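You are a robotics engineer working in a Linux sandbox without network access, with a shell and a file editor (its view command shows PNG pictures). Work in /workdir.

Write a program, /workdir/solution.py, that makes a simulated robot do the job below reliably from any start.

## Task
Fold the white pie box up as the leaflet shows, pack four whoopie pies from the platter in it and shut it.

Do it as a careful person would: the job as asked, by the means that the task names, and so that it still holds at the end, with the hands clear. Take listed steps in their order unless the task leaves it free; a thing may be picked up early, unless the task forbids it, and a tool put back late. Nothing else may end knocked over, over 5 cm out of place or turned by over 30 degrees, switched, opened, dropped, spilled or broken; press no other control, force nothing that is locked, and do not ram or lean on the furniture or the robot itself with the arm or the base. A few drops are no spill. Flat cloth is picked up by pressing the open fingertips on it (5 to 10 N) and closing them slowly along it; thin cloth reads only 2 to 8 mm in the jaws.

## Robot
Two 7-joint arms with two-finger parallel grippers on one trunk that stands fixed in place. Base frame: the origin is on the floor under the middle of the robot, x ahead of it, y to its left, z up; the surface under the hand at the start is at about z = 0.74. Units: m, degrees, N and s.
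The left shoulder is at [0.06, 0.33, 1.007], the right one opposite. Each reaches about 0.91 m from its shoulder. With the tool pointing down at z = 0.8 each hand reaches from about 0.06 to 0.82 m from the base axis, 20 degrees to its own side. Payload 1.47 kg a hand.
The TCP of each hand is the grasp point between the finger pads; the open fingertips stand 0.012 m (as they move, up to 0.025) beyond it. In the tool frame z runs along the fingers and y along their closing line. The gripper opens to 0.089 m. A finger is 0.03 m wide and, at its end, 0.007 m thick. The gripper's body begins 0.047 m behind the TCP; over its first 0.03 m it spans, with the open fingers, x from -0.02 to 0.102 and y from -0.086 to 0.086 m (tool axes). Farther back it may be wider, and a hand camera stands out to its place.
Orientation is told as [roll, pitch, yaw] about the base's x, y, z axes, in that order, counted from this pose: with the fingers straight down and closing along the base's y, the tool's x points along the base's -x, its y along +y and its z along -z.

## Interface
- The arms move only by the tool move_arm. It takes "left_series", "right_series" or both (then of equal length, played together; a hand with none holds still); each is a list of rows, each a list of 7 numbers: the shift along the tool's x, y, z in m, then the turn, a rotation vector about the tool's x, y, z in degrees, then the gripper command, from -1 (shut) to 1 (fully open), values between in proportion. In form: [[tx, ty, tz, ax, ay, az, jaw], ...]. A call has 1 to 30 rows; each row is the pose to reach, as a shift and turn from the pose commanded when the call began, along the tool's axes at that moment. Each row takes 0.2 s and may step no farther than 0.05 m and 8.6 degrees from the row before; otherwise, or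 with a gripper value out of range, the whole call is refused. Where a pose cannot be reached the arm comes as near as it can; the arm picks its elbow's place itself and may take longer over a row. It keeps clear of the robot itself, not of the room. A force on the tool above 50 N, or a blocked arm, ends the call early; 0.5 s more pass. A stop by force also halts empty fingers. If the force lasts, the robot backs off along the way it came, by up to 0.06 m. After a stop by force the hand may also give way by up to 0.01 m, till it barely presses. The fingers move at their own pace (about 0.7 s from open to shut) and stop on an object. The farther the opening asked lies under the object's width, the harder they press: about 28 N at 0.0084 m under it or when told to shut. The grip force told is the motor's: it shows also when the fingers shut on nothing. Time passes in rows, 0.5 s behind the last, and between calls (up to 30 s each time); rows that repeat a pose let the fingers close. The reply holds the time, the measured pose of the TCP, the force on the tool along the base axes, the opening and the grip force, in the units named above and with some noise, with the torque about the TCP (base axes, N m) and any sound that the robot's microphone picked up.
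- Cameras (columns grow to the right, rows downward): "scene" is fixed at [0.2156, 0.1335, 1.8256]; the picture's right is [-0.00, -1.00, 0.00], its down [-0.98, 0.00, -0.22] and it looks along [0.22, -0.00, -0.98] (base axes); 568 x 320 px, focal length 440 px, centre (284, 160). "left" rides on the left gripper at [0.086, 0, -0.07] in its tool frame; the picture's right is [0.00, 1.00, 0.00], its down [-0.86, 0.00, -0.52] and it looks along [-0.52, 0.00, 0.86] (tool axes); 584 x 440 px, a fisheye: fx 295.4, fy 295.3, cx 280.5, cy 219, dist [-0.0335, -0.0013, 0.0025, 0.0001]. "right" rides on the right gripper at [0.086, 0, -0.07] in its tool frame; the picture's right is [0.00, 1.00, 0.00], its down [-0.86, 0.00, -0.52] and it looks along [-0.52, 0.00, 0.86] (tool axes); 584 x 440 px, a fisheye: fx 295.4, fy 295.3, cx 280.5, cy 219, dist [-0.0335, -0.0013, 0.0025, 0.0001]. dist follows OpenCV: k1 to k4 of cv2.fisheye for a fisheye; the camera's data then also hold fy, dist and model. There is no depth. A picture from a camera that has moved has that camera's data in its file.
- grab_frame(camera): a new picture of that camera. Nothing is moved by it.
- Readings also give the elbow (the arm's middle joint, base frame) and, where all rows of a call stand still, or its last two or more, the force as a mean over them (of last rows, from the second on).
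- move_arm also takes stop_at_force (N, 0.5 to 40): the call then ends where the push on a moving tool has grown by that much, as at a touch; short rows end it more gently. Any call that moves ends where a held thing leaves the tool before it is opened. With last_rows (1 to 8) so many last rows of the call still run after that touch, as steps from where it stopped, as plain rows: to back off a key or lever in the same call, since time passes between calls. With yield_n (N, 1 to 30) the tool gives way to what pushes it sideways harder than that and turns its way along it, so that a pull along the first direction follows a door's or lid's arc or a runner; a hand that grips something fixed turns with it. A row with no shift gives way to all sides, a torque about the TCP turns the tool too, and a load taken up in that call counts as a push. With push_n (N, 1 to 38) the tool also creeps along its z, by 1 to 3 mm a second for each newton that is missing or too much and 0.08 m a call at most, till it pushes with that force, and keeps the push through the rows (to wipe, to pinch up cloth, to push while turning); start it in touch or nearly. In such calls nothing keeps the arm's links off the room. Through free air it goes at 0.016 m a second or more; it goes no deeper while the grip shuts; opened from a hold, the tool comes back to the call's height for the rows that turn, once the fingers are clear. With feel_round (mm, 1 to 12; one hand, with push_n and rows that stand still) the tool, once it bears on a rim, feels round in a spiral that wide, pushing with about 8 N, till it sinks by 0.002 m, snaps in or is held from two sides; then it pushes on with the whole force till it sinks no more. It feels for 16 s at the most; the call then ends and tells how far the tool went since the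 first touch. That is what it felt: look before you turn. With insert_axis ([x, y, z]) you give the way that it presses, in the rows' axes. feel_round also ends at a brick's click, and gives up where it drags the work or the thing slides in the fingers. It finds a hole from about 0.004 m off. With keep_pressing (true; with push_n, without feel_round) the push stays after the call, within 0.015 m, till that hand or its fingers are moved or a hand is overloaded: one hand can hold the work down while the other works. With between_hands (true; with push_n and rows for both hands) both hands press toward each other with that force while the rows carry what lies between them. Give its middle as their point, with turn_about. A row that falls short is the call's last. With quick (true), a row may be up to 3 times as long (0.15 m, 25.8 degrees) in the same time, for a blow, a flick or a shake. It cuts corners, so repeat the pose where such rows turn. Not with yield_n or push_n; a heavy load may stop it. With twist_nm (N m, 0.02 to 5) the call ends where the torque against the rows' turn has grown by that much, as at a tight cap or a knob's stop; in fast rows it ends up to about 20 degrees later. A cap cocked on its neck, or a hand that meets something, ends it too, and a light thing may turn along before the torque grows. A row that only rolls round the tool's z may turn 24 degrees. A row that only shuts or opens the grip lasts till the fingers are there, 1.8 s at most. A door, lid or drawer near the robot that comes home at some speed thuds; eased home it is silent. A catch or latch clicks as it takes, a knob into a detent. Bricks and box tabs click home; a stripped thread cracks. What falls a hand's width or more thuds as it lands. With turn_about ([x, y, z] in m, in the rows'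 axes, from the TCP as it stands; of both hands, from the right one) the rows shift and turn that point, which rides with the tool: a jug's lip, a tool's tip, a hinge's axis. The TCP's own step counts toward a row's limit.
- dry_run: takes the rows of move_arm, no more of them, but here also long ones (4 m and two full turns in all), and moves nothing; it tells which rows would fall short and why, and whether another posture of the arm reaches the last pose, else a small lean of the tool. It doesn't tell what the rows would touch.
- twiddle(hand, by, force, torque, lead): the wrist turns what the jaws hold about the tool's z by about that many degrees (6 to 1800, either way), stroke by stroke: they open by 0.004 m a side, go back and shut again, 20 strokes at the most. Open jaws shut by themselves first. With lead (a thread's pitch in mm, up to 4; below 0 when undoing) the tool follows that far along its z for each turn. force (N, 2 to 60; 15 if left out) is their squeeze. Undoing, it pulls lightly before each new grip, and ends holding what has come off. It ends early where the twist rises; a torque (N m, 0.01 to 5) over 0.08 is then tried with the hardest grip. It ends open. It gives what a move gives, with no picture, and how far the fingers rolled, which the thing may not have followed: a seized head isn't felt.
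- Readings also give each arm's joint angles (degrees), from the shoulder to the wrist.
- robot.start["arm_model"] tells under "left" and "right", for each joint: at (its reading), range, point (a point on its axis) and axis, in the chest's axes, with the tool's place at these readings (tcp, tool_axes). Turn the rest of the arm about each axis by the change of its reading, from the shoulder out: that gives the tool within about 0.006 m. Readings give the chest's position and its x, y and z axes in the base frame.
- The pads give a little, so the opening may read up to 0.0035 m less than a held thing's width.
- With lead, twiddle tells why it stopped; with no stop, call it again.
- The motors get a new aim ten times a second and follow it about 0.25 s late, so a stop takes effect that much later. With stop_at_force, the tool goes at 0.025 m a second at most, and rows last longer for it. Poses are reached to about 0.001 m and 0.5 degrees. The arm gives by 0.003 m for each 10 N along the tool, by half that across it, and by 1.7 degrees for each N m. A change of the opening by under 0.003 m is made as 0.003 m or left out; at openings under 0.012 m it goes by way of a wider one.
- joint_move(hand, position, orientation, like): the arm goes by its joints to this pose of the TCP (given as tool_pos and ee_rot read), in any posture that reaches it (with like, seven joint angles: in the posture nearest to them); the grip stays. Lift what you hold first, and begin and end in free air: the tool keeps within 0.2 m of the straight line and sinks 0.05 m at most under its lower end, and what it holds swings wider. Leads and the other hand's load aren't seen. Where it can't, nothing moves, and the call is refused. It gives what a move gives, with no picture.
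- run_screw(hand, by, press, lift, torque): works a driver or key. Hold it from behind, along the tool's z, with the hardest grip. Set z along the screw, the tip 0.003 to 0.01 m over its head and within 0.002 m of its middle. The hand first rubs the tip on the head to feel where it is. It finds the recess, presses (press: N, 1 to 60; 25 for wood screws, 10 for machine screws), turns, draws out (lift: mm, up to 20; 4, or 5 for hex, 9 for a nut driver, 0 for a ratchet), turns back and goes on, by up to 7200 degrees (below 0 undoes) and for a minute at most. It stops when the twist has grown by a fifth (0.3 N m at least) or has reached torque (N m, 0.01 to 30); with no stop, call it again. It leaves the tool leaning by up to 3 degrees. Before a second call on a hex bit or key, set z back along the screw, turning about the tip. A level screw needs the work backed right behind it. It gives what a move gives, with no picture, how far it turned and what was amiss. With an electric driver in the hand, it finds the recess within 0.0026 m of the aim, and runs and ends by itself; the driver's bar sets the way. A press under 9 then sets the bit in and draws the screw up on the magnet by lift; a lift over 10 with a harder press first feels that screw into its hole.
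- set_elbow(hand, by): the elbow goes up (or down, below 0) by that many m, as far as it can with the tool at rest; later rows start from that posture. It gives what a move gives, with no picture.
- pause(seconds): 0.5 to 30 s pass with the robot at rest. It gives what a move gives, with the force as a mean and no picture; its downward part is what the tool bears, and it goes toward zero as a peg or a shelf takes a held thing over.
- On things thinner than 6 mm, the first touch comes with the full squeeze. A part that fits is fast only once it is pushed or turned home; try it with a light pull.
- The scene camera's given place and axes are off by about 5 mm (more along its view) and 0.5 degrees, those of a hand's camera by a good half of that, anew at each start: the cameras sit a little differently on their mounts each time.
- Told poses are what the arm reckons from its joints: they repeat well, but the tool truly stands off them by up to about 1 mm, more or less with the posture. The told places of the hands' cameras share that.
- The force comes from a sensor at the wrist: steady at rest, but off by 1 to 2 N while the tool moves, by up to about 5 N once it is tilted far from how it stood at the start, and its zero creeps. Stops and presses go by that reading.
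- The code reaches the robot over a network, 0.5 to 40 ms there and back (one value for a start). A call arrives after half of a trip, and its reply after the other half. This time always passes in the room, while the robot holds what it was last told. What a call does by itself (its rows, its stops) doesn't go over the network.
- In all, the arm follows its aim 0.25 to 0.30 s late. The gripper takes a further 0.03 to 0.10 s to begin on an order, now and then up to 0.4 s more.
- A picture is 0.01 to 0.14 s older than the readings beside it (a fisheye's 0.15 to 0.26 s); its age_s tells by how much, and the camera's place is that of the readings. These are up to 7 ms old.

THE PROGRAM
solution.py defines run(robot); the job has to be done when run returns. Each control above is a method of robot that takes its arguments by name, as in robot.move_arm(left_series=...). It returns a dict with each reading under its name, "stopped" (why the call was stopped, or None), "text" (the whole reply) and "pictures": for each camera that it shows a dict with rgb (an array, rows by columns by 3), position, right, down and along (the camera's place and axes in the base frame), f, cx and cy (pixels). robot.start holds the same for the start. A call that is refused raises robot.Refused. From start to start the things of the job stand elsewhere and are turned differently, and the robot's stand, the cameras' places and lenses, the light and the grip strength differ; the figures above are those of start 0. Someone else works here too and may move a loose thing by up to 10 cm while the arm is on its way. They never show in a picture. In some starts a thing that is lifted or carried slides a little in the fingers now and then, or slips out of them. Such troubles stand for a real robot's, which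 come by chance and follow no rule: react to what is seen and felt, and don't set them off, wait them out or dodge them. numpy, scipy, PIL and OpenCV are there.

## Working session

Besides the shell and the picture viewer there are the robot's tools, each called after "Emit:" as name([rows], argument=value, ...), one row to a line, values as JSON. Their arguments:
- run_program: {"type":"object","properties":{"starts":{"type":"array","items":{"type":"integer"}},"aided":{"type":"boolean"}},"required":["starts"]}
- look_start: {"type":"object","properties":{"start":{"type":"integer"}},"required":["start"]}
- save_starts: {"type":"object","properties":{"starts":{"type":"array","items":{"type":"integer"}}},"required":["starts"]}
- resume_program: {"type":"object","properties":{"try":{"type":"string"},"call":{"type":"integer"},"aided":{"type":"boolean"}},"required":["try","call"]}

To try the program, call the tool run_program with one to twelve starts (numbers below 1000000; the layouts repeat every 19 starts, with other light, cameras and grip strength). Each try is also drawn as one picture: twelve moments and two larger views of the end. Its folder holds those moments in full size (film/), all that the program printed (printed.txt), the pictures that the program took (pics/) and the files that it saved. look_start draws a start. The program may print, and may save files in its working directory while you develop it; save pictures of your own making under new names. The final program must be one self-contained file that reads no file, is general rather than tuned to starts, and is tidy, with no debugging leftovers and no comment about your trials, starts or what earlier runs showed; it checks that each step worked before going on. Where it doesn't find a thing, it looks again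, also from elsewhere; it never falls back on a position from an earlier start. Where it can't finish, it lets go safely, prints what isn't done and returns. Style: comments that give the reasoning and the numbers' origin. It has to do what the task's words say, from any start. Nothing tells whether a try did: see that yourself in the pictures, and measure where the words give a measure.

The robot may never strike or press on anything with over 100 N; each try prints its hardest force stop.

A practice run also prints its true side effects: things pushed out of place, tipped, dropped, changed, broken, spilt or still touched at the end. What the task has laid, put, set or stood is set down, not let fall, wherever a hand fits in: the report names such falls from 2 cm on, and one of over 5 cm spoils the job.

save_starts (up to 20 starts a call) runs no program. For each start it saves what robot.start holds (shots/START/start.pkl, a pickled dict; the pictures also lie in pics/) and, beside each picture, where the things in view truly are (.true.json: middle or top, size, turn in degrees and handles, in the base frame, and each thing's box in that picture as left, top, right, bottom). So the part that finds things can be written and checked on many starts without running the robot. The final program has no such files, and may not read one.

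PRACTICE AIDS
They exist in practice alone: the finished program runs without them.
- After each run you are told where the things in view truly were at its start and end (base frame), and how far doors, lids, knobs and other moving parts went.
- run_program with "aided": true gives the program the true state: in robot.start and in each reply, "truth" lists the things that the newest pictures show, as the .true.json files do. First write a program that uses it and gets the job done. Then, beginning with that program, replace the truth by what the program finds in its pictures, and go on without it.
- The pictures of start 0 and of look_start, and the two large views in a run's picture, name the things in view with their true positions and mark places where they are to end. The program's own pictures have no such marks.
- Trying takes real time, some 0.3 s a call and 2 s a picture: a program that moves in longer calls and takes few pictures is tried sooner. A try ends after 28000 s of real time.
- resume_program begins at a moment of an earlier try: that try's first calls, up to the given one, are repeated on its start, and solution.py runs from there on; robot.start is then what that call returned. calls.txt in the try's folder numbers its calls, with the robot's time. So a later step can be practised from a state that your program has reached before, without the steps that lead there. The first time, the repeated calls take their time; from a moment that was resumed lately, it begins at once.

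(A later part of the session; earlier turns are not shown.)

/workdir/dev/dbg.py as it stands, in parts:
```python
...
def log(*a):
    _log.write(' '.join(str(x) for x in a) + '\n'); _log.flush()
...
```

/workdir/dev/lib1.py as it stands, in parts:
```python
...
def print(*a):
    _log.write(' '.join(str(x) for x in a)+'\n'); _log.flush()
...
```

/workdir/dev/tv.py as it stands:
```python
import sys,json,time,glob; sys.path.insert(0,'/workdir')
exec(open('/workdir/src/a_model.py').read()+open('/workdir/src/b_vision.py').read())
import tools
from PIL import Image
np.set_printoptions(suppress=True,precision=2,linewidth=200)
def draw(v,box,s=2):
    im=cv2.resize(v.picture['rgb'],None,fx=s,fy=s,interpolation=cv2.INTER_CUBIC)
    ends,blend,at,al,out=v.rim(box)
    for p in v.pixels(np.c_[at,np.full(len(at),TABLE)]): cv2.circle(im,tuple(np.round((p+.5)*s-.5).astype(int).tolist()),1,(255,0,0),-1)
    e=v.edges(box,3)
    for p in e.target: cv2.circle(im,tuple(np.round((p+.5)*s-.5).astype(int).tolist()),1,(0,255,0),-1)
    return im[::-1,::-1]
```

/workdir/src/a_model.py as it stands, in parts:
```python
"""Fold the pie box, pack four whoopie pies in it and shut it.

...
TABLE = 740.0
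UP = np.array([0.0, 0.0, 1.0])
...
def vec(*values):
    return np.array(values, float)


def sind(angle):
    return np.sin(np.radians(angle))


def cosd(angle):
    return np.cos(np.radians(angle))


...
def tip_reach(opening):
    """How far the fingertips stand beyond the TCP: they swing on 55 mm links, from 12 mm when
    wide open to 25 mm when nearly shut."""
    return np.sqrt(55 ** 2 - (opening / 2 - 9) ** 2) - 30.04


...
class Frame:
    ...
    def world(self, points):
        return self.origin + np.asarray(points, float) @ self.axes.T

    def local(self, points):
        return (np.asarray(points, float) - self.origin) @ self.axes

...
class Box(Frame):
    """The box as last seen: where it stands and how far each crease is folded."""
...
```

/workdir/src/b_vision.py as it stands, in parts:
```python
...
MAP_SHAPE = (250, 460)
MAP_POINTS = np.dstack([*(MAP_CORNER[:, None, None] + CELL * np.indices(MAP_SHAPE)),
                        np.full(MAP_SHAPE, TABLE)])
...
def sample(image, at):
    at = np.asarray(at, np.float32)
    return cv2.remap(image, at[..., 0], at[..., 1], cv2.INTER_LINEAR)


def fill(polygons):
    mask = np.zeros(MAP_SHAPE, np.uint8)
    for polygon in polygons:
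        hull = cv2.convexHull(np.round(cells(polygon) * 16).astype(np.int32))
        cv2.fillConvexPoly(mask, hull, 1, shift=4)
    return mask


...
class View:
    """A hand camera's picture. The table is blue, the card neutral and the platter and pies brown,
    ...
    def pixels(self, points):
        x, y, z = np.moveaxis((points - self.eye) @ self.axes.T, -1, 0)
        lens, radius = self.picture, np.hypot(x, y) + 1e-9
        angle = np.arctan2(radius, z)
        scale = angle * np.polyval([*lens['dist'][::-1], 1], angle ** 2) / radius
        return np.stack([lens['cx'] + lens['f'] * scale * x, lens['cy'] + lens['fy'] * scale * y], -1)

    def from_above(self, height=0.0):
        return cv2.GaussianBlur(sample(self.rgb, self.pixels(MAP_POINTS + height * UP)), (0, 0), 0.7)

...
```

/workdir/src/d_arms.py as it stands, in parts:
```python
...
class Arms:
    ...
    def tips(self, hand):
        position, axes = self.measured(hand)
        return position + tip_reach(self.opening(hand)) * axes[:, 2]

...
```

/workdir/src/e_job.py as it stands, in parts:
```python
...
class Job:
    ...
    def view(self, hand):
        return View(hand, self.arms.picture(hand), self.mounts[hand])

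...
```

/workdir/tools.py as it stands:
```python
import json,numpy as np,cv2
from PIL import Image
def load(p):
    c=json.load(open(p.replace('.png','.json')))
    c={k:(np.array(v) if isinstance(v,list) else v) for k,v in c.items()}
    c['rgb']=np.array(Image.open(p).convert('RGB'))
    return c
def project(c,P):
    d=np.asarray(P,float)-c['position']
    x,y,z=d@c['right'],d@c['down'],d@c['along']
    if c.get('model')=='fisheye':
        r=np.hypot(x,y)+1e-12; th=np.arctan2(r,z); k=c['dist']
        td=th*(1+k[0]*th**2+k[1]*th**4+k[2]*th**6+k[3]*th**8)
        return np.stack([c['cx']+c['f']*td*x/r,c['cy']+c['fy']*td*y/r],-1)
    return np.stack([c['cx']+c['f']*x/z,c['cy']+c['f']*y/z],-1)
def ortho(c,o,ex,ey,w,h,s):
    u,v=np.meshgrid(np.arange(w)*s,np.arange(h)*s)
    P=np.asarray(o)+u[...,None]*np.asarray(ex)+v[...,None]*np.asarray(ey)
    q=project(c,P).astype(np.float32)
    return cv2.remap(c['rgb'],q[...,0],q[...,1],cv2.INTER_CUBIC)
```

View /tmp/v/a.png

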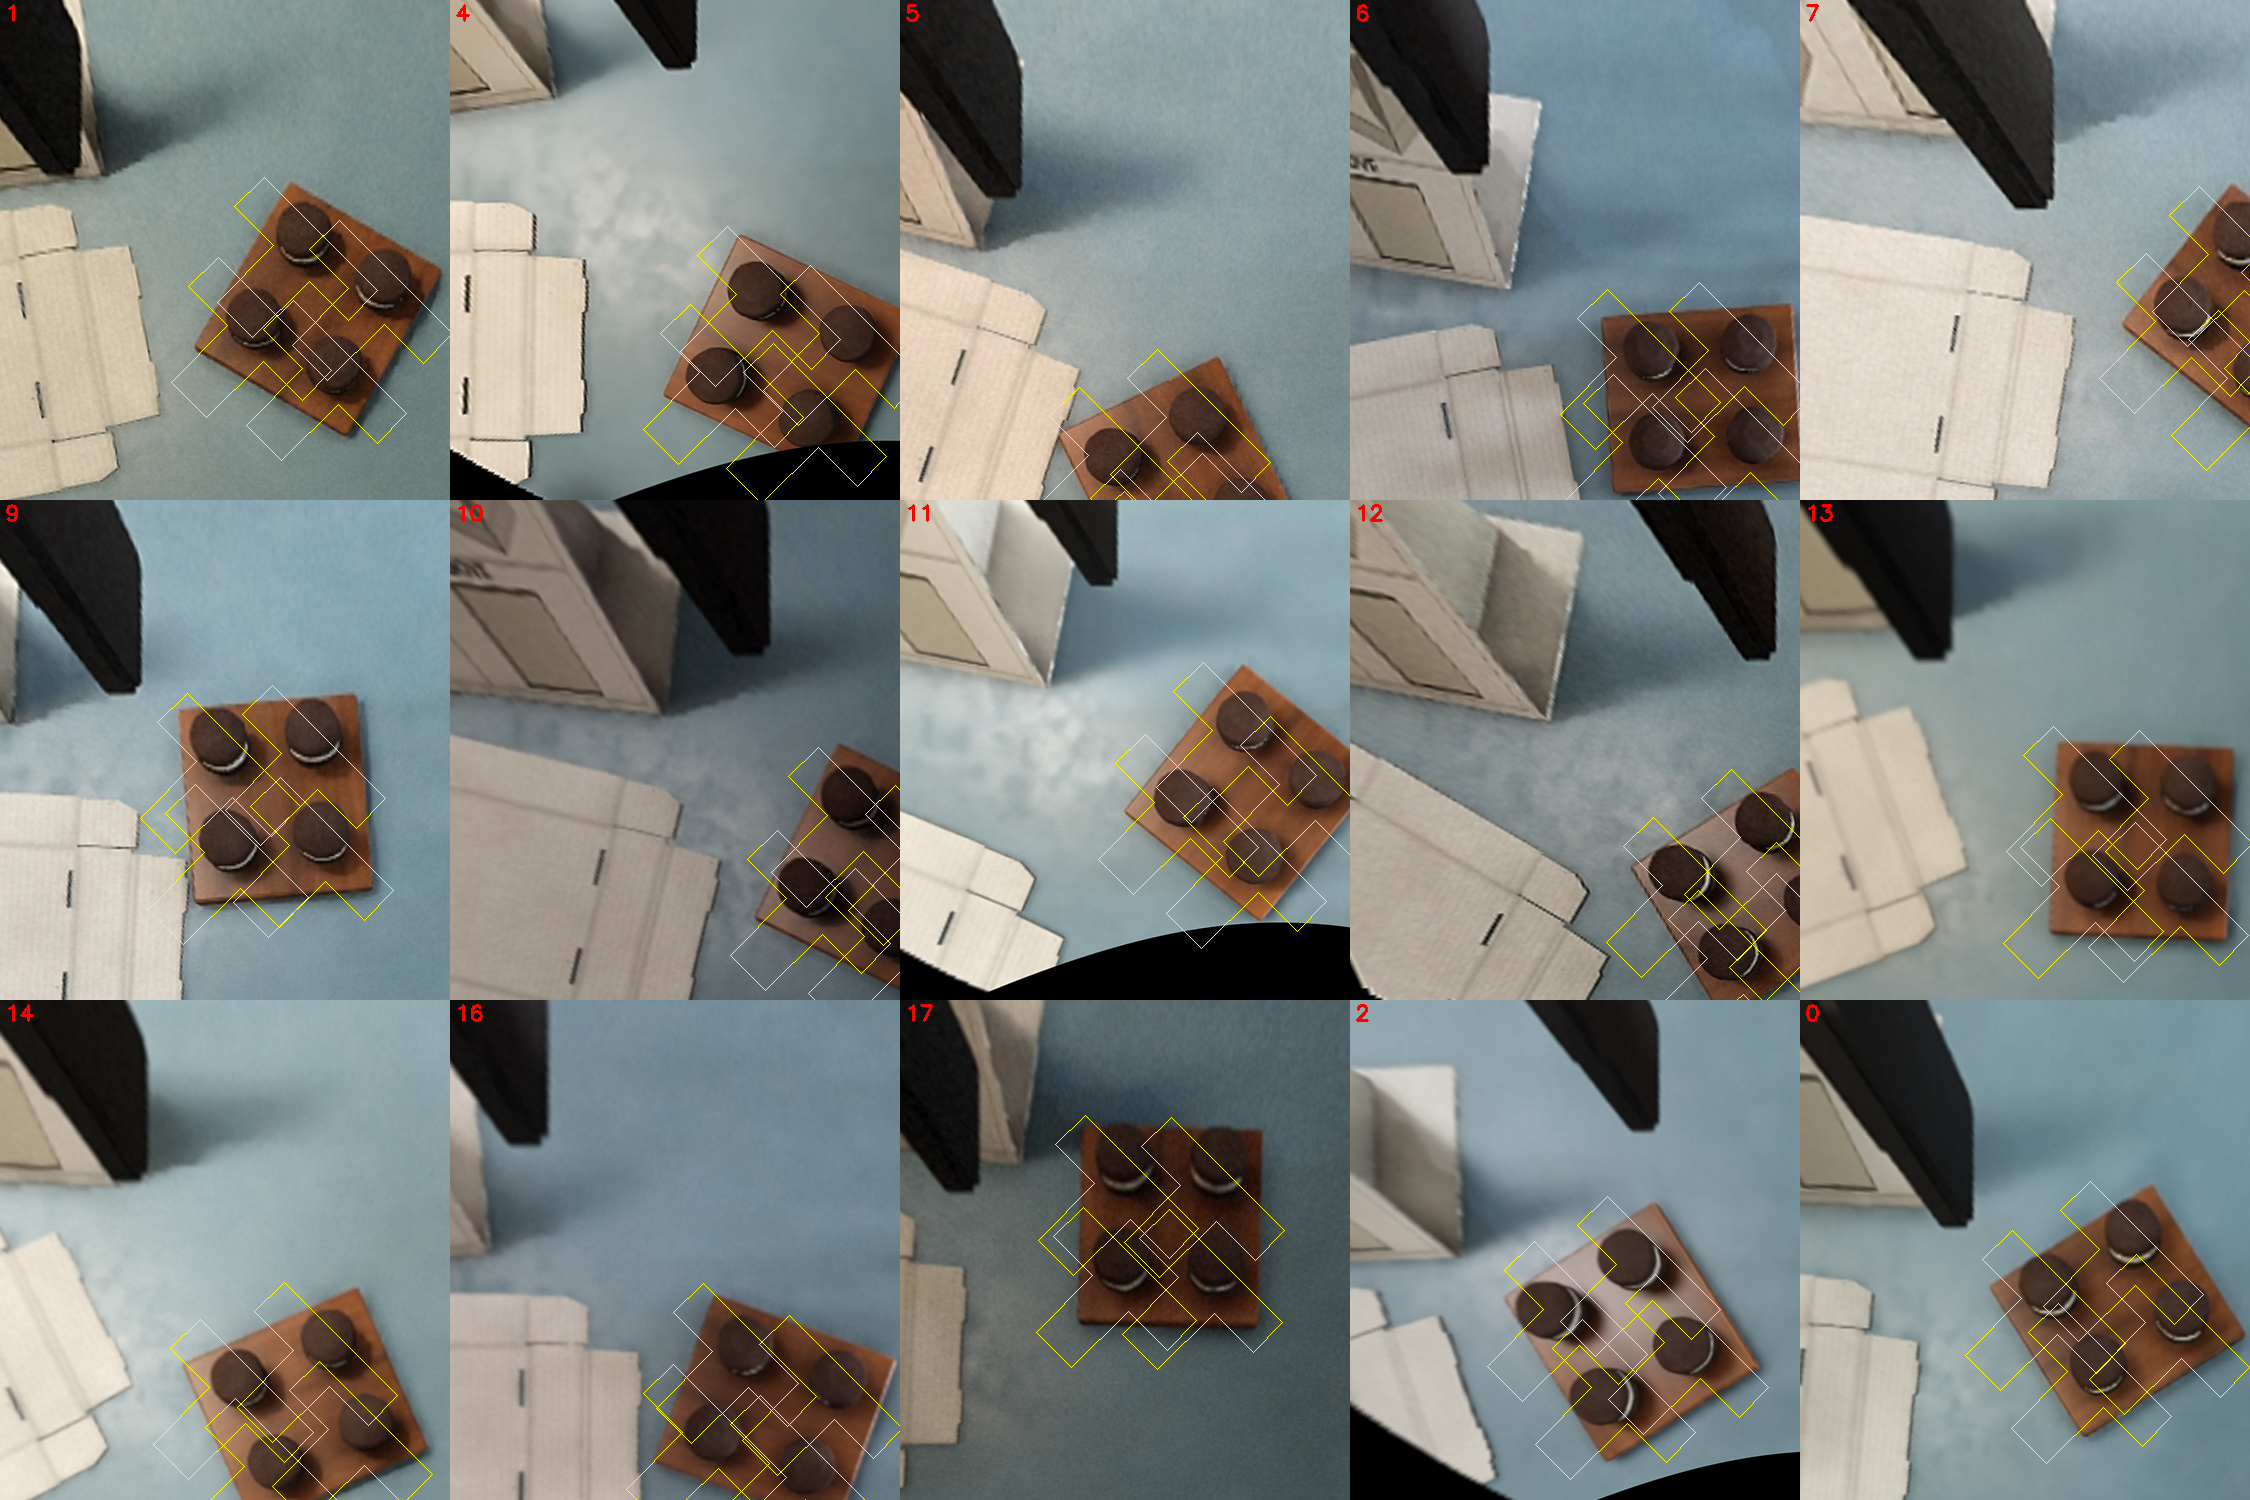

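```bash
cd /workdir && cat > /tmp/v/pie.py <<'E'
PIE_RADIUS, PIE_RIM = 27, 19  # a pie is 54 mm across; its top cake is widest this far up
PLATTER = 12                  # the platter's thickness


def roundness(view, centres, gap):
    """From 0 to 1: how much of a pie's rim shows round each centre. Whatever lies outside it is
    brighter (cream, card, table, lit platter) or redder (platter in the pie's shadow)."""
    angles = np.arange(0, 360, 10)
    ring = np.c_[cosd(angles), sind(angles), 0 * angles]
    smooth = np.log(cv2.GaussianBlur(view.rgb, (0, 0), 0.9) + 8)
    inside, outside = (sample(smooth, view.pixels(centres[:, None] + ring * (PIE_RADIUS + side)))
                       for side in (-gap, gap))
    red, _, blue = np.moveaxis(outside - inside, -1, 0)
    return np.tanh(np.maximum(red, red - blue) / 0.25).mean(1)


def locate_pie(view, near, floors, reach=7):
    """(roundness, place of its underside) of the pie near this point, on the likeliest floor."""
    steps = np.arange(-reach, reach + 0.1, 1.0)
    grid = np.array([(x, y, 0) for x in steps for y in steps])
    found = []
    for floor in floors:
        # On another floor, the same spot in the picture lies elsewhere along the line of sight.
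        sight = near + PIE_RIM * UP - view.eye
        centres = view.eye + sight * (TABLE + floor + PIE_RIM - view.eye[2]) / sight[2] + grid
        scores = roundness(view, centres, max(1.5, np.linalg.norm(sight) / 140))
        weights = np.maximum(0, scores - scores.max() + 0.05)
        found.append((scores.max(), weights @ centres / weights.sum() - PIE_RIM * UP))
    return max(found, key=lambda each: each[0])


def find_pies(view, floor, region):
    """The pies that lie on this floor within a region of the map. They are a dark, dull brown:
    redder than the card and the black fingers, less so than the platter."""
    red, _, blue = cv2.blur(view.from_above(floor + PIE_RIM), (7, 7)).transpose(2, 0, 1)
    blueness = (blue - red) / (blue + red + 10)
    brown = (region > 0) & (red < 2.6 * view.dark) & (-0.42 < blueness) & (blueness < -0.1)
    centres, pies = MAP_POINTS[brown] + (floor + PIE_RIM) * UP, []
    scores = roundness(view, centres, 5) if len(centres) else np.zeros(0)
    while scores.any() and scores.max() > 0.3:
        best = centres[scores.argmax()]
        pies.append((scores.max(), *locate_pie(view, best - PIE_RIM * UP, [floor])))
        scores[np.linalg.norm(centres - best, axis=1) < 1.6 * PIE_RADIUS] = 0
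    return pies
E
cat > /tmp/v/p4.py <<'E'
exec(open('/workdir/dev/tv.py').read()); exec(open('/tmp/v/pie.py').read())
region=np.zeros(MAP_SHAPE,bool); region[(MAP_POINTS[...,1]<60)&(MAP_POINTS[...,0]<800)&(MAP_POINTS[...,1]>-400)]=1
for i in range(19):
    p=f'shots/{i}/pics/000_right.png'; c=tools.load(p); T=json.load(open(p.replace('.png','.true.json')))['things']
    v=View(R,c,np.zeros(6)); pies=np.array([np.array(x['centre'])*1000 for x in T if x['name']=='whoopie pie'])
    t=time.time(); F=find_pies(v,12,region); t=time.time()-t
    s=''
    for a,b,P in F:
        d=P[:2]-pies[:,:2]; k=np.linalg.norm(d,axis=1).argmin()
        s+=' | %.2f %.2f '%(a,b)+(str(d[k].round(1)) if np.linalg.norm(d[k])<15 else 'FALSE %s'%P[:2].round())
    print(i,'%.2fs'%t,s)
E
python3 /tmp/v/p4.py
```

```text
0 0.06s  | 0.97 0.94 [-5.1 -0.4] | 0.95 0.92 [-4.2 -1.4] | 0.95 0.91 [-3.6 -1.9] | 0.93 0.90 [-3.5 -2.6] | 0.81 0.76 FALSE [ 787. -378.] | 0.62 0.47 FALSE [ 321. -381.] | 0.62 0.68 FALSE [ 614. -402.] | 0.46 0.38 FALSE [ 522. -355.] | 0.45 0.30 FALSE [ 486. -250.] | 0.43 0.35 FALSE [ 465. -368.] | 0.43 0.36 FALSE [ 261. -395.] | 0.37 0.29 FALSE [ 417. -363.] | 0.35 0.27 FALSE [ 449. -187.]
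1 0.07s  | 0.97 0.95 [-6.8  5.5] | 0.96 0.93 [-5.3  2.1] | 0.96 0.95 [-7.2  3. ] | 0.93 0.89 [-4.5  4.5] | 0.76 0.77 FALSE [ 674. -352.] | 0.61 0.59 FALSE [ 712. -377.] | 0.55 0.51 FALSE [ 288. -371.] | 0.54 0.41 FALSE [ 331. -388.] | 0.50 0.44 FALSE [ 521. -244.] | 0.50 0.45 FALSE [666.  48.] | 0.48 0.51 FALSE [ 543. -361.] | 0.42 0.42 FALSE [ 395. -361.] | 0.42 0.38 FALSE [ 447. -205.] | 0.41 0.46 FALSE [ 496. -362.] | 0.40 0.38 FALSE [ 767. -387.] | 0.39 0.40 FALSE [ 445. -360.] | 0.36 0.30 FALSE [476. -95.] | 0.32 0.32 FALSE [ 603. -357.]
2 0.05s  | 0.99 0.97 [-4.9 -1.3] | 0.98 0.98 [-4.8  2.9] | 0.97 0.94 [-5.3  2.4] | 0.97 0.96 [-3.8  2.8] | 0.54 0.41 FALSE [ 564. -193.] | 0.50 0.48 FALSE [ 521. -105.] | 0.46 0.54 FALSE [ 733. -152.] | 0.37 0.27 FALSE [ 533. -378.] | 0.35 0.32 FALSE [ 787. -152.] | 0.34 0.29 FALSE [ 479. -392.] | 0.31 0.41 FALSE [ 481. -242.] | 0.31 0.29 FALSE [ 415. -393.] | 0.31 0.40 FALSE [ 443. -171.]
3 0.05s  | 0.99 0.99 [-3.3  1. ] | 0.98 0.97 [-2.4  1.5] | 0.94 0.93 [-3.  1.] | 0.94 0.91 [-2.2  1.2] | 0.51 0.51 FALSE [762. -58.] | 0.49 0.39 FALSE [ 380. -371.] | 0.47 0.49 FALSE [163.  26.] | 0.42 0.45 FALSE [797. -32.] | 0.38 0.36 FALSE [166. -73.] | 0.38 0.33 FALSE [ 453. -326.] | 0.34 0.32 FALSE [ 370. -196.] | 0.33 0.44 FALSE [ 701. -107.]
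4 0.04s  | 0.99 0.98 [-1.5 -0.1] | 0.99 0.97 [-0.2 -0.6] | 0.97 0.94 [-0.7  0.8] | 0.68 0.65 [ 0.6 -0.2] | 0.49 0.48 FALSE [779.  27.] | 0.46 0.34 FALSE [ 502. -289.] | 0.43 0.36 FALSE [ 535. -212.] | 0.35 0.34 FALSE [ 615. -356.] | 0.35 0.34 FALSE [ 502. -169.] | 0.32 0.24 FALSE [ 406. -249.]
5 0.07s  | 0.99 0.98 [-3.  -1.5] | 0.97 0.94 [-2.8  0.3] | 0.95 0.91 [-3.8 -0. ] | 0.94 0.89 [-2.9  0.1] | 0.79 0.77 FALSE [ 650. -382.] | 0.60 0.49 FALSE [ 322. -377.] | 0.59 0.53 FALSE [656.  58.] | 0.53 0.54 FALSE [ 802. -377.] | 0.48 0.40 FALSE [ 269. -377.] | 0.44 0.41 FALSE [ 433. -367.] | 0.43 0.56 FALSE [ 690. -403.] | 0.42 0.37 FALSE [ 552. -360.] | 0.39 0.38 FALSE [ 495. -368.] | 0.35 0.34 FALSE [ 325. -222.] | 0.35 0.32 FALSE [ 738. -380.] | 0.31 0.24 FALSE [ 407. -190.] | 0.30 0.30 FALSE [601.  51.]
6 0.04s  | 0.98 0.96 [-2.1 -2.1] | 0.97 0.95 [-2.2 -4. ] | 0.96 0.94 [-4.5 -2.5] | 0.96 0.93 [-3.4 -4.5] | 0.53 0.48 FALSE [ 305. -384.] | 0.49 0.44 FALSE [ 352. -382.] | 0.36 0.39 FALSE [ 566. -386.] | 0.36 0.36 FALSE [ 505. -363.] | 0.34 0.26 FALSE [ 373. -199.] | 0.32 0.23 FALSE [ 368. -261.]
7 0.05s  | 0.97 0.94 [-2.9 -2. ] | 0.94 0.91 [-3.1 -2.1] | 0.93 0.91 [-2.5 -2. ] | 0.89 0.85 [-0.3 -1.7] | 0.55 0.56 FALSE [789.  24.] | 0.48 0.58 FALSE [725. -23.] | 0.41 0.36 FALSE [ 499. -388.] | 0.38 0.33 FALSE [ 434. -335.] | 0.37 0.38 FALSE [ 197. -208.] | 0.36 0.33 FALSE [165. -65.] | 0.35 0.33 FALSE [ 230. -165.] | 0.35 0.34 FALSE [167.  56.]
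8 0.06s  | 0.98 0.96 [-5.5 -2. ] | 0.97 0.97 [-2.5 -0.6] | 0.95 0.89 [-5.7 -1.7] | 0.94 0.96 [-2.2 -0.9] | 0.57 0.42 FALSE [ 546. -220.] | 0.52 0.38 FALSE [ 468. -175.] | 0.51 0.46 FALSE [733.  19.] | 0.49 0.33 FALSE [ 315. -380.] | 0.49 0.47 FALSE [785.  60.] | 0.49 0.63 FALSE [ 804. -332.] | 0.42 0.42 FALSE [496. -91.] | 0.42 0.49 FALSE [698. -37.] | 0.38 0.37 FALSE [ 577. -135.] | 0.36 0.29 FALSE [ 406. -323.] | 0.35 0.36 FALSE [ 484. -328.]
9 0.08s  | 0.96 0.93 [-0.8 -1.3] | 0.95 0.93 [ 2.4 -1.1] | 0.95 0.96 [3.6 0.5] | 0.94 0.91 [-0.4 -1.3] | 0.78 0.72 FALSE [ 629. -390.] | 0.55 0.52 FALSE [ 609. -351.] | 0.54 0.39 FALSE [ 324. -383.] | 0.51 0.52 FALSE [563. -98.] | 0.50 0.42 FALSE [ 460. -124.] | 0.49 0.40 FALSE [ 364. -336.] | 0.46 0.44 FALSE [ 460. -171.] | 0.44 0.45 FALSE [ 483. -333.] | 0.44 0.36 FALSE [ 276. -385.] | 0.43 0.63 FALSE [ 806. -335.] | 0.43 0.44 FALSE [ 666. -395.] | 0.42 0.35 FALSE [249.  55.] | 0.41 0.39 FALSE [ 573. -199.] | 0.32 0.36 FALSE [447. -76.] | 0.32 0.27 FALSE [ 322. -339.]
10 0.06s  | 0.98 0.95 [ 3.6 -1.4] | 0.96 0.95 [ 3.4 -2. ] | 0.94 0.91 [ 3.5 -1.1] | 0.92 0.95 [6.6 1.8] | 0.68 0.68 FALSE [758. -31.] | 0.57 0.51 FALSE [ 480. -378.] | 0.48 0.54 FALSE [ 394. -330.] | 0.43 0.43 FALSE [ 728. -165.] | 0.42 0.43 FALSE [ 513. -296.] | 0.41 0.40 FALSE [ 779. -165.] | 0.40 0.42 FALSE [ 425. -252.] | 0.38 0.41 FALSE [723. -49.] | 0.38 0.49 FALSE [776. -95.] | 0.36 0.41 FALSE [198.  40.] | 0.34 0.34 FALSE [176. -46.]
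11 0.04s  | 0.99 0.96 [ 0.7 -4.4] | 0.98 0.96 [-1.9 -2.1] | 0.96 0.87 [ 3.1 -1. ] | 0.96 0.89 [ 0.3 -0.1] | 0.61 0.48 FALSE [ 443. -378.] | 0.56 0.56 FALSE [ 763. -394.] | 0.41 0.33 FALSE [ 622. -354.] | 0.34 0.27 FALSE [ 398. -394.] | 0.33 0.34 FALSE [ 572. -367.] | 0.31 0.22 FALSE [ 529. -187.]
12 0.05s  | 0.99 0.97 [ 4.7 -6.4] | 0.98 0.96 [ 6.2 -8. ] | 0.98 0.96 [ 3.5 -7.6] | 0.95 0.97 [ 7.1 -4.3] | 0.79 0.74 FALSE [ 694. -269.] | 0.63 0.55 FALSE [ 756. -220.] | 0.58 0.56 FALSE [ 801. -188.] | 0.56 0.46 FALSE [ 445. -246.] | 0.49 0.39 FALSE [ 419. -356.] | 0.46 0.38 FALSE [ 486. -318.] | 0.45 0.44 FALSE [ 733. -266.] | 0.43 0.42 FALSE [ 379. -285.] | 0.40 0.40 FALSE [ 803. -256.] | 0.30 0.43 FALSE [234. -93.]
13 0.05s  | 0.99 0.97 [-1.4 -5.5] | 0.97 0.94 [-3.2 -6. ] | 0.95 0.91 [-0.9 -4.9] | 0.91 0.87 [-3.  -4.6] | 0.46 0.36 FALSE [ 314. -388.] | 0.43 0.45 FALSE [729.  46.] | 0.43 0.38 FALSE [ 522. -265.] | 0.42 0.41 FALSE [ 523. -379.] | 0.41 0.40 FALSE [235. -94.] | 0.39 0.46 FALSE [ 422. -258.] | 0.37 0.31 FALSE [ 410. -374.] | 0.34 0.32 FALSE [ 461. -376.] | 0.34 0.29 FALSE [ 235. -226.]
14 0.06s  | 0.98 0.97 [-0.3 -5.6] | 0.98 0.94 [ 1.9 -4.8] | 0.97 0.94 [-0.8 -4. ] | 0.92 0.86 [ 1.1 -2.9] | 0.68 0.70 FALSE [ 647. -400.] | 0.54 0.50 FALSE [ 400. -248.] | 0.45 0.43 FALSE [694.  29.] | 0.40 0.39 FALSE [735.  61.] | 0.39 0.40 FALSE [ 489. -328.] | 0.35 0.38 FALSE [ 368. -172.] | 0.34 0.34 FALSE [ 440. -133.] | 0.33 0.32 FALSE [ 479. -219.] | 0.31 0.34 FALSE [ 396. -325.] | 0.30 0.22 FALSE [ 238. -285.]
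15 0.08s  | 0.97 0.92 [-4.7 -1.6] | 0.94 0.91 [-6.9 -1.6] | 0.93 0.84 [-5.3 -0.4] | 0.92 0.85 [-6.9 -0.3] | 0.67 0.59 FALSE [ 458. -288.] | 0.63 0.73 FALSE [ 652. -394.] | 0.60 0.74 FALSE [ 806. -357.] | 0.56 0.47 FALSE [ 320. -392.] | 0.49 0.35 FALSE [ 283. -347.] | 0.49 0.41 FALSE [ 335. -289.] | 0.48 0.74 FALSE [ 806. -281.] | 0.41 0.40 FALSE [ 272. -385.] | 0.39 0.28 FALSE [ 366. -215.] | 0.39 0.34 FALSE [ 558. -300.] | 0.38 0.35 FALSE [ 710. -385.] | 0.35 0.41 FALSE [ 373. -289.] | 0.34 0.25 FALSE [ 342. -335.] | 0.33 0.22 FALSE [371. -74.] | 0.31 0.35 FALSE [ 282. -238.]
16 0.04s  | 0.96 0.93 [-3.  -1.2] | 0.96 0.92 [-3.  -0.8] | 0.94 0.90 [-4.4 -0.9] | 0.94 0.91 [-3.2 -1.8] | 0.62 0.50 FALSE [ 329. -382.] | 0.58 0.51 FALSE [ 284. -382.] | 0.36 0.42 FALSE [ 674. -403.] | 0.32 0.29 FALSE [ 567. -363.] | 0.32 0.32 FALSE [ 483. -367.]
17 0.08s  | 0.97 0.92 [-1.3  0.1] | 0.96 0.92 [-0.6 -0.6] | 0.95 0.93 [ 2.  -1.5] | 0.82 0.80 [1.5 0.9] | 0.75 0.72 FALSE [ 659. -319.] | 0.70 0.65 FALSE [ 697. -363.] | 0.68 0.65 FALSE [ 627. -391.] | 0.63 0.54 FALSE [ 377. -373.] | 0.51 0.41 FALSE [ 637. -108.] | 0.49 0.44 FALSE [ 743. -355.] | 0.47 0.40 FALSE [ 328. -373.] | 0.46 0.40 FALSE [ 627. -189.] | 0.42 0.36 FALSE [ 590. -350.] | 0.41 0.36 FALSE [ 508. -359.] | 0.38 0.37 FALSE [530. -56.] | 0.36 0.39 FALSE [ 464. -361.] | 0.36 0.28 FALSE [ 305. -325.] | 0.36 0.59 FALSE [ 736. -390.] | 0.35 0.32 FALSE [ 784. -339.] | 0.34 0.38 FALSE [ 805. -395.] | 0.33 0.38 FALSE [ 520. -165.] | 0.33 0.34 FALSE [ 707. -323.]
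18 0.07s  | 0.99 0.98 [-1.8 -0.2] | 0.98 0.96 [-3.5  1.4] | 0.96 0.92 [-0.   1.3] | 0.95 0.87 [-0.8  2.7] | 0.79 0.76 FALSE [ 651. -342.] | 0.67 0.57 FALSE [ 331. -384.] | 0.61 0.52 FALSE [ 699. -382.] | 0.61 0.47 FALSE [ 330. -330.] | 0.60 0.56 FALSE [ 799. -326.] | 0.50 0.42 FALSE [ 533. -306.] | 0.46 0.38 FALSE [ 289. -356.] | 0.46 0.44 FALSE [ 472. -316.] | 0.39 0.28 FALSE [ 354. -154.] | 0.39 0.35 FALSE [ 392. -226.] | 0.37 0.28 FALSE [ 420. -308.] | 0.36 0.37 FALSE [ 779. -395.] | 0.31 0.25 FALSE [ 266. -392.]
```

```bash
cd /workdir && cat > /tmp/v/p5.py <<'E'
exec(open('/workdir/dev/tv.py').read()); exec(open('/tmp/v/pie.py').read())
m=np.array([-0.5,0.9,3.8,0,0.1,0.1]); box=Box(480,130.5,0)
region=(MAP_POINTS[...,1]<20)&(MAP_POINTS[...,0]<800)&(MAP_POINTS[...,1]>-300)
V=lambda n: View(R,tools.load(f'runs/035_start17/pics/{n:03d}_right.png'),m)
for n,h,t in ((303,305,(572,-76)),(325,327,(664,-78)),(347,349,(570,-162)),(369,371,(662,-164))):
    F=find_pies(V(n),12,region); print(n,[(round(a,2),round(b,2),P.round(1)) for a,b,P in F if a>0.5])
    try: v=V(h)
    except Trouble as e: print(e); continue
    for fl in ([0],[6],[12],[18],[24]):
        s,P=locate_pie(v,vec(*t,752)+(3,-2,0),fl); print('    hover',fl,round(s,2),P[:2]-t)
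for n in (322,344,365,387):
    F=find_pies(V(n),3,fill([box.world(patch)for patch in [np.array([(u,v,0) for u in(-92,92) for v in (-97,97)])]])); print(n,[(round(a,2),round(b,2),box.local(P).round(1)) for a,b,P in F if a>0.4])
# held pie
for n in (310,312,332,334,354,356,376,378):
    c=tools.load(f'runs/035_start17/pics/{n:03d}_right.png'); v=V(n)
    told=np.array([c[k] for k in ('right','down','along')]); y=told[0]; x=-0.856*told[1]-0.517*told[2]; z=-0.517*told[1]+0.856*told[2]
    tcp=c['position']*1000-86*x+70*z; tips=tcp+tip_reach(48)*z
    print(n,[(round(s,2),(P-tips).round(1)) for s,P in [locate_pie(v,tips+f*UP,[tips[2]-TABLE+f],10) for f in (-11,-8,-5,-2,1)]])
E
python3 /tmp/v/p5.py
```

```text
303 [(np.float32(0.99), np.float32(0.97), array([570.6, -78.2, 752. ])), (np.float32(0.97), np.float32(0.93), array([ 568.6, -163.3,  752. ])), (np.float32(0.91), np.float32(0.9), array([ 664.3, -166.3,  752. ])), (np.float32(0.87), np.float32(0.83), array([662.1, -79.7, 752. ]))]
    hover [0] 0.69 [ 6.86 -7.92]
    hover [6] 0.94 [ 4.64 -4.92]
    hover [12] 0.93 [ 1.62 -1.42]
    hover [18] 0.89 [-3.29  2.14]
    hover [24] 0.84 [-8.05  3.78]
325 [(np.float32(0.97), np.float32(0.92), array([ 568.4, -163.1,  752. ])), (np.float32(0.91), np.float32(0.89), array([ 664.2, -165.4,  752. ])), (np.float32(0.87), np.float32(0.83), array([661.1, -80.1, 752. ]))]
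    hover [0] 0.59 [  7.28 -10.98]
    hover [6] 0.86 [ 5.29 -5.87]
    hover [12] 0.92 [ 3.37 -3.16]
    hover [18] 0.91 [-2.91  1.12]
    hover [24] 0.89 [-7.68  2.92]
347 [(np.float32(0.97), np.float32(0.93), array([ 568.8, -164.2,  752. ])), (np.float32(0.9), np.float32(0.91), array([ 664.8, -166.3,  752. ]))]
    hover [0] 0.66 [ 5.82 -7.32]
    hover [6] 0.89 [ 3.76 -4.5 ]
    hover [12] 0.93 [ 0.72 -1.32]
    hover [18] 0.86 [-4.08  2.64]
    hover [24] 0.77 [-7.3   6.99]
369 [(np.float32(0.93), np.float32(0.89), array([ 662.7, -166. ,  752. ]))]
    hover [0] 0.71 [ 4.9  -7.22]
    hover [6] 0.84 [ 2.56 -4.32]
    hover [12] 0.9 [-1.98  0.28]
    hover [18] 0.83 [-6.09  2.27]
    hover [24] 0.76 [-10.     4.86]
322 [(np.float32(0.79), np.float32(0.69), array([28.7, 26.2,  3. ])), (np.float32(0.79), np.float32(0.66), array([71.4, 73.3,  3. ])), (np.float32(0.77), np.float32(0.68), array([-65.3,  92.4,   3. ])), (np.float32(0.63), np.float32(0.52), array([84.9, 36.1,  3. ])), (np.float32(0.59), np.float32(0.4), array([ 78.6, -64.1,   3. ])), (np.float32(0.47), np.float32(0.34), array([-95.8, -70.7,   3. ])), (np.float32(0.44), np.float32(0.38), array([34.6, 86.8,  3. ])), (np.float32(0.43), np.float32(0.35), array([-90.5,  47.1,   3. ])), (np.float32(0.43), np.float32(0.36), array([-94.5,   4.6,   3. ])), (np.float32(0.43), np.float32(0.35), array([66.4, -6.1,  3. ]))]
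344 [(np.float32(1.0), np.float32(0.97), array([-37. ,  32.2,   3. ])), (np.float32(0.8), np.float32(0.66), array([69.5, 70.4,  3. ])), (np.float32(0.79), np.float32(0.67), array([-64. ,  94.1,   3. ])), (np.float32(0.78), np.float32(0.69), array([28.4, 25.9,  3. ])), (np.float32(0.61), np.float32(0.49), array([85.8, 30.3,  3. ])), (np.float32(0.59), np.float32(0.42), array([ 71.8, -65.9,   3. ])), (np.float32(0.49), np.float32(0.34), array([-95.9, -69. ,   3. ])), (np.float32(0.43), np.float32(0.28), array([ 78.3, -13.2,   3. ])), (np.float32(0.41), np.float32(0.38), array([-84. ,  52.4,   3. ]))]
365 [(np.float32(1.0), np.float32(0.97), array([-36.9,  32. ,   3. ])), (np.float32(0.83), np.float32(0.8), array([ 33.7, -38.4,   3. ])), (np.float32(0.79), np.float32(0.61), array([81.2, 78.4,  3. ])), (np.float32(0.79), np.float32(0.7), array([-64.7,  93. ,   3. ])), (np.float32(0.79), np.float32(0.71), array([28.6, 26. ,  3. ])), (np.float32(0.69), np.float32(0.54), array([84.7, 33.8,  3. ])), (np.float32(0.64), np.float32(0.47), array([ 74.5, -64.8,   3. ])), (np.float32(0.6), np.float32(0.53), array([43.4, 82.4,  3. ])), (np.float32(0.53), np.float32(0.38), array([ 82.7, -16.5,   3. ])), (np.float32(0.46), np.float32(0.36), array([-97.8, -72. ,   3. ]))]
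387 [(np.float32(1.0), np.float32(0.99), array([-36.3, -38.1,   3. ])), (np.float32(1.0), np.float32(0.96), array([-37.1,  32.1,   3. ])), (np.float32(0.82), np.float32(0.81), array([ 33.4, -38.4,   3. ])), (np.float32(0.8), np.float32(0.71), array([-65.3,  92.3,   3. ])), (np.float32(0.8), np.float32(0.71), array([28.8, 26.6,  3. ])), (np.float32(0.76), np.float32(0.62), array([81.9, 89.1,  3. ])), (np.float32(0.69), np.float32(0.54), array([86. , 34.3,  3. ])), (np.float32(0.66), np.float32(0.49), array([ 74.7, -65.1,   3. ])), (np.float32(0.6), np.float32(0.44), array([ 80.2, -25.5,   3. ])), (np.float32(0.48), np.float32(0.43), array([37.1, 86.2,  3. ])), (np.float32(0.43), np.float32(0.39), array([-84.6,  51.6,   3. ]))]
310 [(np.float32(0.55), array([  7. ,  -6.6, -11. ])), (np.float32(0.6), array([ 4.9, -4.1, -8. ])), (np.float32(0.64), array([ 2.7, -0.5, -5. ])), (np.float32(0.67), array([-1.5,  1.8, -2. ])), (np.float32(0.67), array([-4.2,  5.9,  1. ]))]
312 [(np.float32(0.64), array([  6.9,  -7.2, -11. ])), (np.float32(0.68), array([ 4.4, -5.2, -8. ])), (np.float32(0.72), array([ 3.1, -2.6, -5. ])), (np.float32(0.7), array([ 0.1,  1.3, -2. ])), (np.float32(0.75), array([-4.7,  7.2,  1. ]))]
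332 [(np.float32(0.54), array([  5.8,  -7. , -11. ])), (np.float32(0.6), array([ 4.4, -5.6, -8. ])), (np.float32(0.67), array([ 1.9, -2.5, -5. ])), (np.float32(0.75), array([ 1.,  2., -2.])), (np.float32(0.77), array([-3.6,  3.8,  1. ]))]
334 [(np.float32(0.68), array([  6.,  -4., -11.])), (np.float32(0.72), array([ 4.7, -2.3, -8. ])), (np.float32(0.74), array([ 3.9, -0.1, -5. ])), (np.float32(0.74), array([ 1.8,  1.8, -2. ])), (np.float32(0.73), array([-4.4,  7.2,  1. ]))]
354 [(np.float32(0.52), array([  8.1,  -4.4, -11. ])), (np.float32(0.59), array([ 6. , -3.9, -8. ])), (np.float32(0.71), array([ 5.1, -0.8, -5. ])), (np.float32(0.78), array([ 4. ,  0.9, -2. ])), (np.float32(0.77), array([0.2, 2.4, 1. ]))]
356 [(np.float32(0.55), array([  6.5,  -7.1, -11. ])), (np.float32(0.63), array([ 5.6, -5.6, -8. ])), (np.float32(0.72), array([ 3.7, -3.6, -5. ])), (np.float32(0.8), array([ 0.9, -1. , -2. ])), (np.float32(0.73), array([-0.8,  1.6,  1. ]))]
376 [(np.float32(0.56), array([  7. ,  -6.9, -11. ])), (np.float32(0.64), array([ 4.5, -4.3, -8. ])), (np.float32(0.67), array([ 2.5, -1. , -5. ])), (np.float32(0.73), array([ 1.8,  1.5, -2. ])), (np.float32(0.74), array([-3.4,  4.1,  1. ]))]
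378 [(np.float32(0.57), array([  6.6,  -6.1, -11. ])), (np.float32(0.63), array([ 4.4, -4.5, -8. ])), (np.float32(0.71), array([ 3.7, -0.9, -5. ])), (np.float32(0.7), array([-2. ,  4.8, -2. ])), (np.float32(0.7), array([-4.1,  6. ,  1. ]))]
```

```bash
cd /workdir && cat > /tmp/v/p6.py <<'E'
exec(open('/workdir/dev/tv.py').read()); exec(open('/tmp/v/pie.py').read())
m=np.array([-0.5,0.9,3.8,0,0.1,0.1]); box=Box(480,130.5,0)
v=View(R,tools.load(f'runs/035_start17/pics/387_right.png'),m)
g=np.arange(-120,120,0.5); P=np.stack(np.broadcast_arrays(-g[:,None],-g[None,:],22),-1)
im=sample(v.rgb,v.pixels(box.world(P))); sm=cv2.GaussianBlur(im,(0,0),2)
L_=np.log(sm+8)
a=np.clip(im*2.2,0,255); b=np.clip((L_[...,0]-L_[...,2])*400,0,255); c=np.clip((L_[...,0]-L_[...,1])*600,0,255)
Image.fromarray(np.hstack([a,np.dstack([b]*3),np.dstack([c]*3)]).astype(np.uint8)).save('/tmp/v/a.png')
print(v.dark)
for u,w in ((37,35),(-35,36),(37,-37),(80,80),(-65,92),(85,34),(75,-65),(0,0)): print(u,w,sm[int((120-u)*2),int((120-w)*2)].round())
E
python3 /tmp/v/p6.py
```

```text
28.018316
37 35 [34. 21. 14.]
-35 36 [31. 18. 13.]
37 -37 [33. 18. 11.]
80 80 [6. 7. 4.]
-65 92 [46. 43. 38.]
85 34 [18. 14. 11.]
75 -65 [17. 13.  8.]
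0 0 [112.  98.  81.]
```

View /tmp/v/a.png

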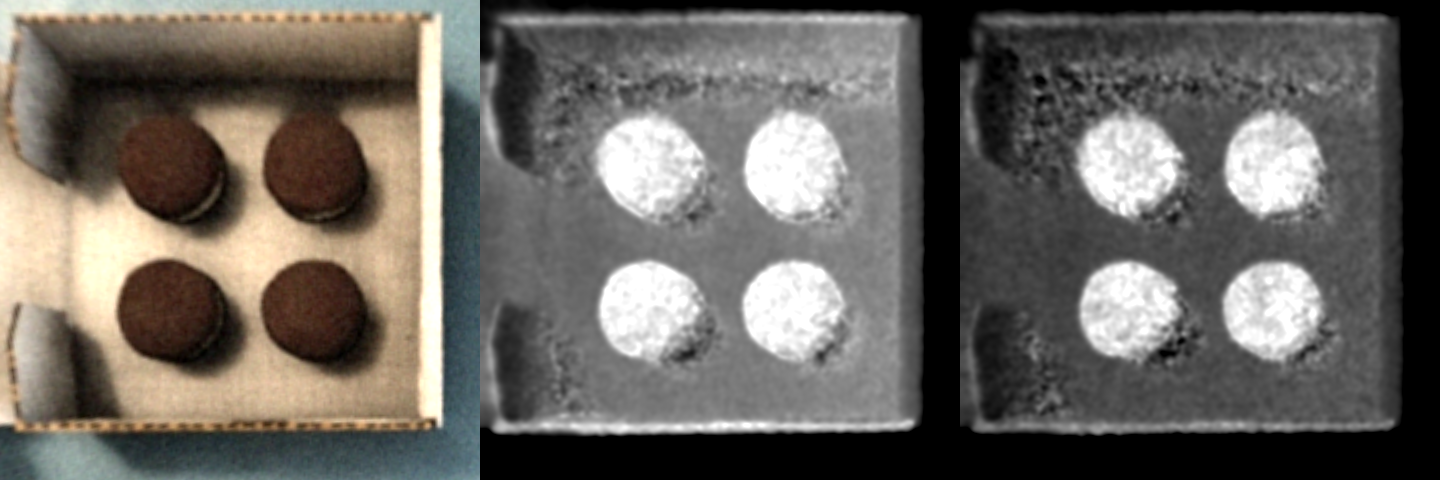

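```bash
cd /workdir && awk '/== pack/,/== shut/' runs/035_start17/log.txt | cut -c1-150 | head -60; cat runs/035_start17/printed.txt | head -30; grep -n "pie" runs/03[2-4]_start0/log.txt | head
```

```text
== pack call 262
     #263 t426 pack:989<run:1062 | l [  1.1 259.3 274.4] F[0.3 0.  0. ] w88.7 g0 
     #264 t428 pack:990<run:1062 | r [   7.5 -301.2  253.1] F[-0.2  0.1  0.2] w88.7 g0 {'back wall': 33.0}
   pie [572. -76. 766.]
     #266 t430 pack:992<run:1062 | r [  90.7 -206.8   68.9] F[-0.2 -0.2  0.3] w73.6 g0 
   pie [572. -76. 766.]
     #268 t431 pack:994<run:1062 | r [  90.3 -206.7   15.3] F[0.  0.  0.5] w73.6 g0 
     #269 t432 pack:995<run:1062 | r [  91.  -207.    15.8] F[-0.3  0.   0.1] w55.6 g0 
     #270 t434 pack:996<run:1062 | r [  91.  -206.9   16.1] F[-0.3 -0.  -0.1] w47.9 g2 
     #271 t435 pack:997<run:1062 | r [  90.5 -207.2   71.2] F[-0.3 -0.1 -0.1] w47.9 g2 
     #273 t438 pack:999<run:1062 | r [36.2 36.4 71.8] F[-0.5  0.1  0. ] w47.9 g2 
     #275 t439 pack:1001<run:1062 | r [36.8 36.9 14.1] F[-0.2 -0.3 -0.2] w47.9 g2 
     #276 t440 pack:1002<run:1062 | r [36.6 37.   8.3] F[-0.2 -0.2 -0.1] w47.9 g3 
     #277 t441 pack:1003<run:1062 | r [36.5 37.1  8.3] F[-0.2 -0.1  0.2] w64.4 g0 
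     #278 t442 pack:1004<run:1062 | r [36.3 36.1 89.6] F[-0.5 -0.4 -0.4] w64.4 g0 
#283 LOOK q 0.92 [480.1 131.6   0.1] err [0.1 1.3 0.1] {} clicks 2 pies [(37.0, 35.0, 17.0), (90.0, -294.0, 26.0), (182.0, -296.0, 26.0), (184.0, -210
     #284 t449 pack:989<run:1062 | l [  1.  258.6 274.7] F[ 0.5 -0.2 -0.2] w88.7 g0 
     #285 t451 pack:990<run:1062 | r [   7.5 -301.5  252.9] F[-0.3  0.   0.2] w88.4 g0 
   pie [664. -78. 766.]
     #287 t453 pack:992<run:1062 | r [ 182.6 -209.5   69.3] F[ 0.  -0.2  0.4] w73.6 g0 
   pie [664. -78. 766.]
     #289 t454 pack:994<run:1062 | r [ 183.3 -209.5   16.2] F[-0.2  0.   0.2] w73.6 g0 
     #290 t455 pack:995<run:1062 | r [ 183.5 -209.6   16.4] F[-0.3 -0.2  0.1] w56.4 g0 
     #291 t456 pack:996<run:1062 | r [ 183.5 -209.7   16.5] F[-0.1 -0.1  0.1] w47.6 g2 
     #292 t458 pack:997<run:1062 | r [ 183.  -209.4   71.2] F[-0.3 -0.1 -0.2] w47.6 g2 
     #294 t461 pack:999<run:1062 | r [-35.5  37.4  71.5] F[-0.2 -0.1  0.1] w47.6 g2 
     #296 t462 pack:1001<run:1062 | r [-35.4  37.4  14.2] F[-0.1  0.   0. ] w47.6 g3 
     #297 t463 pack:1002<run:1062 | r [-35.2  37.5   7.8] F[-0.3 -0.1  0. ] w47.6 g3 
     #298 t464 pack:1003<run:1062 | r [-35.3  37.6   7.5] F[-0.2 -0.1  0.3] w63.9 g0 
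     #299 t466 pack:1004<run:1062 | r [-35.8  37.2  90.1] F[-0.2 -0.1  0.4] w63.9 g0 
#304 LOOK q 0.9 [479.4 131.8  -0. ] err [-0.6  1.5 -0. ] {} clicks 2 pies [(38.0, 35.0, 17.0), (-34.0, 36.0, 17.0), (183.0, -296.0, 26.0), (91.0, -294
     #305 t471 pack:989<run:1062 | l [  1.1 258.8 274.3] F[ 0.1 -0.1  0. ] w88.7 g0 
     #306 t472 pack:990<run:1062 | r [   7.9 -301.8  253.5] F[-0.1  0.   0.5] w88.7 g0 
   pie [ 570. -162.  766.]
     #308 t474 pack:992<run:1062 | r [  88.4 -292.7   67.9] F[-0.2 -0.1  0.2] w74.0 g0 
   pie [ 570. -162.  766.]
     #310 t476 pack:994<run:1062 | r [  88.4 -292.5   15.1] F[-0.2  0.   0.4] w74.0 g0 
     #311 t477 pack:995<run:1062 | r [  88.2 -292.5   15.4] F[-0.3  0.   0.1] w55.9 g0 
     #312 t478 pack:996<run:1062 | r [  88.6 -292.5   15.8] F[-0.3 -0.1  0.3] w47.9 g2 
     #313 t480 pack:997<run:1062 | r [  88.7 -293.1   71. ] F[-0.1 -0.1  0.1] w47.9 g2 
     #315 t482 pack:999<run:1062 | r [ 36.  -35.4  70.9] F[-0.1 -0.1  0. ] w47.9 g2 
     #317 t483 pack:1001<run:1062 | r [ 36.7 -34.5  13.1] F[-0.1  0.3  0. ] w47.9 g2 
     #318 t484 pack:1002<run:1062 | r [ 36.3 -34.8   7.4] F[-0.2  0.2  0.1] w47.9 g3 
     #319 t486 pack:1003<run:1062 | r [ 36.5 -34.6   7.7] F[-0.   0.1  0.3] w63.6 g0 
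     #320 t487 pack:1004<run:1062 | r [ 36.5 -35.2  90. ] F[-0.2  0.1  0. ] w63.6 g0 
#325 LOOK q 0.9 [479.9 131.7   0. ] err [-0.1  1.4  0. ] {} clicks 2 pies [(37.0, 35.0, 17.0), (-35.0, 36.0, 17.0), (37.0, -37.0, 17.0), (182.0, -296.
     #326 t492 pack:989<run:1062 | l [  1.3 259.1 274.1] F[ 0.3  0.  -0.4] w88.7 g0 
     #327 t494 pack:990<run:1062 | r [   7.4 -301.6  253.5] F[-0.2  0.1  0.4] w88.7 g0 
   pie [ 662. -164.  766.]
     #329 t496 pack:992<run:1062 | r [ 180.2 -295.8   68. ] F[-0.3  0.   0.3] w73.6 g0 
   pie [ 662. -164.  766.]
     #331 t497 pack:994<run:1062 | r [ 180.7 -295.2   15.7] F[-0.2  0.   0.4] w73.6 g0 
     #332 t498 pack:995<run:1062 | r [ 180.7 -295.2   15.7] F[-0.3  0.   0.3] w55.6 g0 
     #333 t499 pack:996<run:1062 | r [ 180.9 -295.2   15.7] F[-0.3  0.1  0.2] w47.9 g3 
     #334 t501 pack:997<run:1062 | r [ 179.9 -295.5   71.3] F[-0.1 -0.1 -0.1] w47.9 g2 
     #336 t504 pack:999<run:1062 | r [-36.5 -34.4  71.1] F[-0.1  0.1 -0.3] w47.9 g2 
     #338 t505 pack:1001<run:1062 | r [-35.2 -34.4  13.9] F[-0.1  0.1  0.2] w47.9 g2 
     #339 t506 pack:1002<run:1062 | r [-35.6 -34.5   7.5] F[0.  0.1 0. ] w47.9 g2 
     #340 t508 pack:1003<run:1062 | r [-35.7 -34.8   7.4] F[-0.1  0.   0.4] w64.4 g0 
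     #341 t509 pack:1004<run:1062 | r [-35.9 -35.3  89.7] F[-0.1  0.   0.2] w64.4 g0 
runs/034_start0/log.txt:8:[[0.549, -0.105, 0.796], [0.598, -0.183, 0.766], [0.476, -0.151, 0.766], [0.525, -0.229, 0.766]] {'name': 'whoopie pie', 'centre': [0.549, -0.105, 0.796], 'size': [0.054, 0.054, 0.028], 'yaw': 172.0, 'tilt': 0, 'foot_top_z': [0.782, 0.81]}
runs/034_start0/log.txt:18:[[0.549, -0.105, 0.766], [0.597, -0.183, 0.796], [0.476, -0.151, 0.766], [0.525, -0.229, 0.766]] {'name': 'whoopie pie', 'centre': [0.549, -0.105, 0.766], 'size': [0.054, 0.054, 0.028], 'yaw': 172.0, 'tilt': 0, 'foot_top_z': [0.752, 0.78]}
runs/034_start0/log.txt:27:[[0.549, -0.105, 0.766], [0.597, -0.183, 0.766], [0.476, -0.151, 0.796], [0.525, -0.229, 0.766]] {'name': 'whoopie pie', 'centre': [0.549, -0.105, 0.766], 'size': [0.054, 0.054, 0.028], 'yaw': 172.0, 'tilt': 0, 'foot_top_z': [0.752, 0.78]}
runs/034_start0/log.txt:37:[[0.549, -0.105, 0.766], [0.597, -0.183, 0.766], [0.475, -0.152, 0.766], [0.525, -0.229, 0.796]] {'name': 'whoopie pie', 'centre': [0.549, -0.105, 0.766], 'size': [0.054, 0.054, 0.028], 'yaw': 172.0, 'tilt': 0, 'foot_top_z': [0.752, 0.78]}
```

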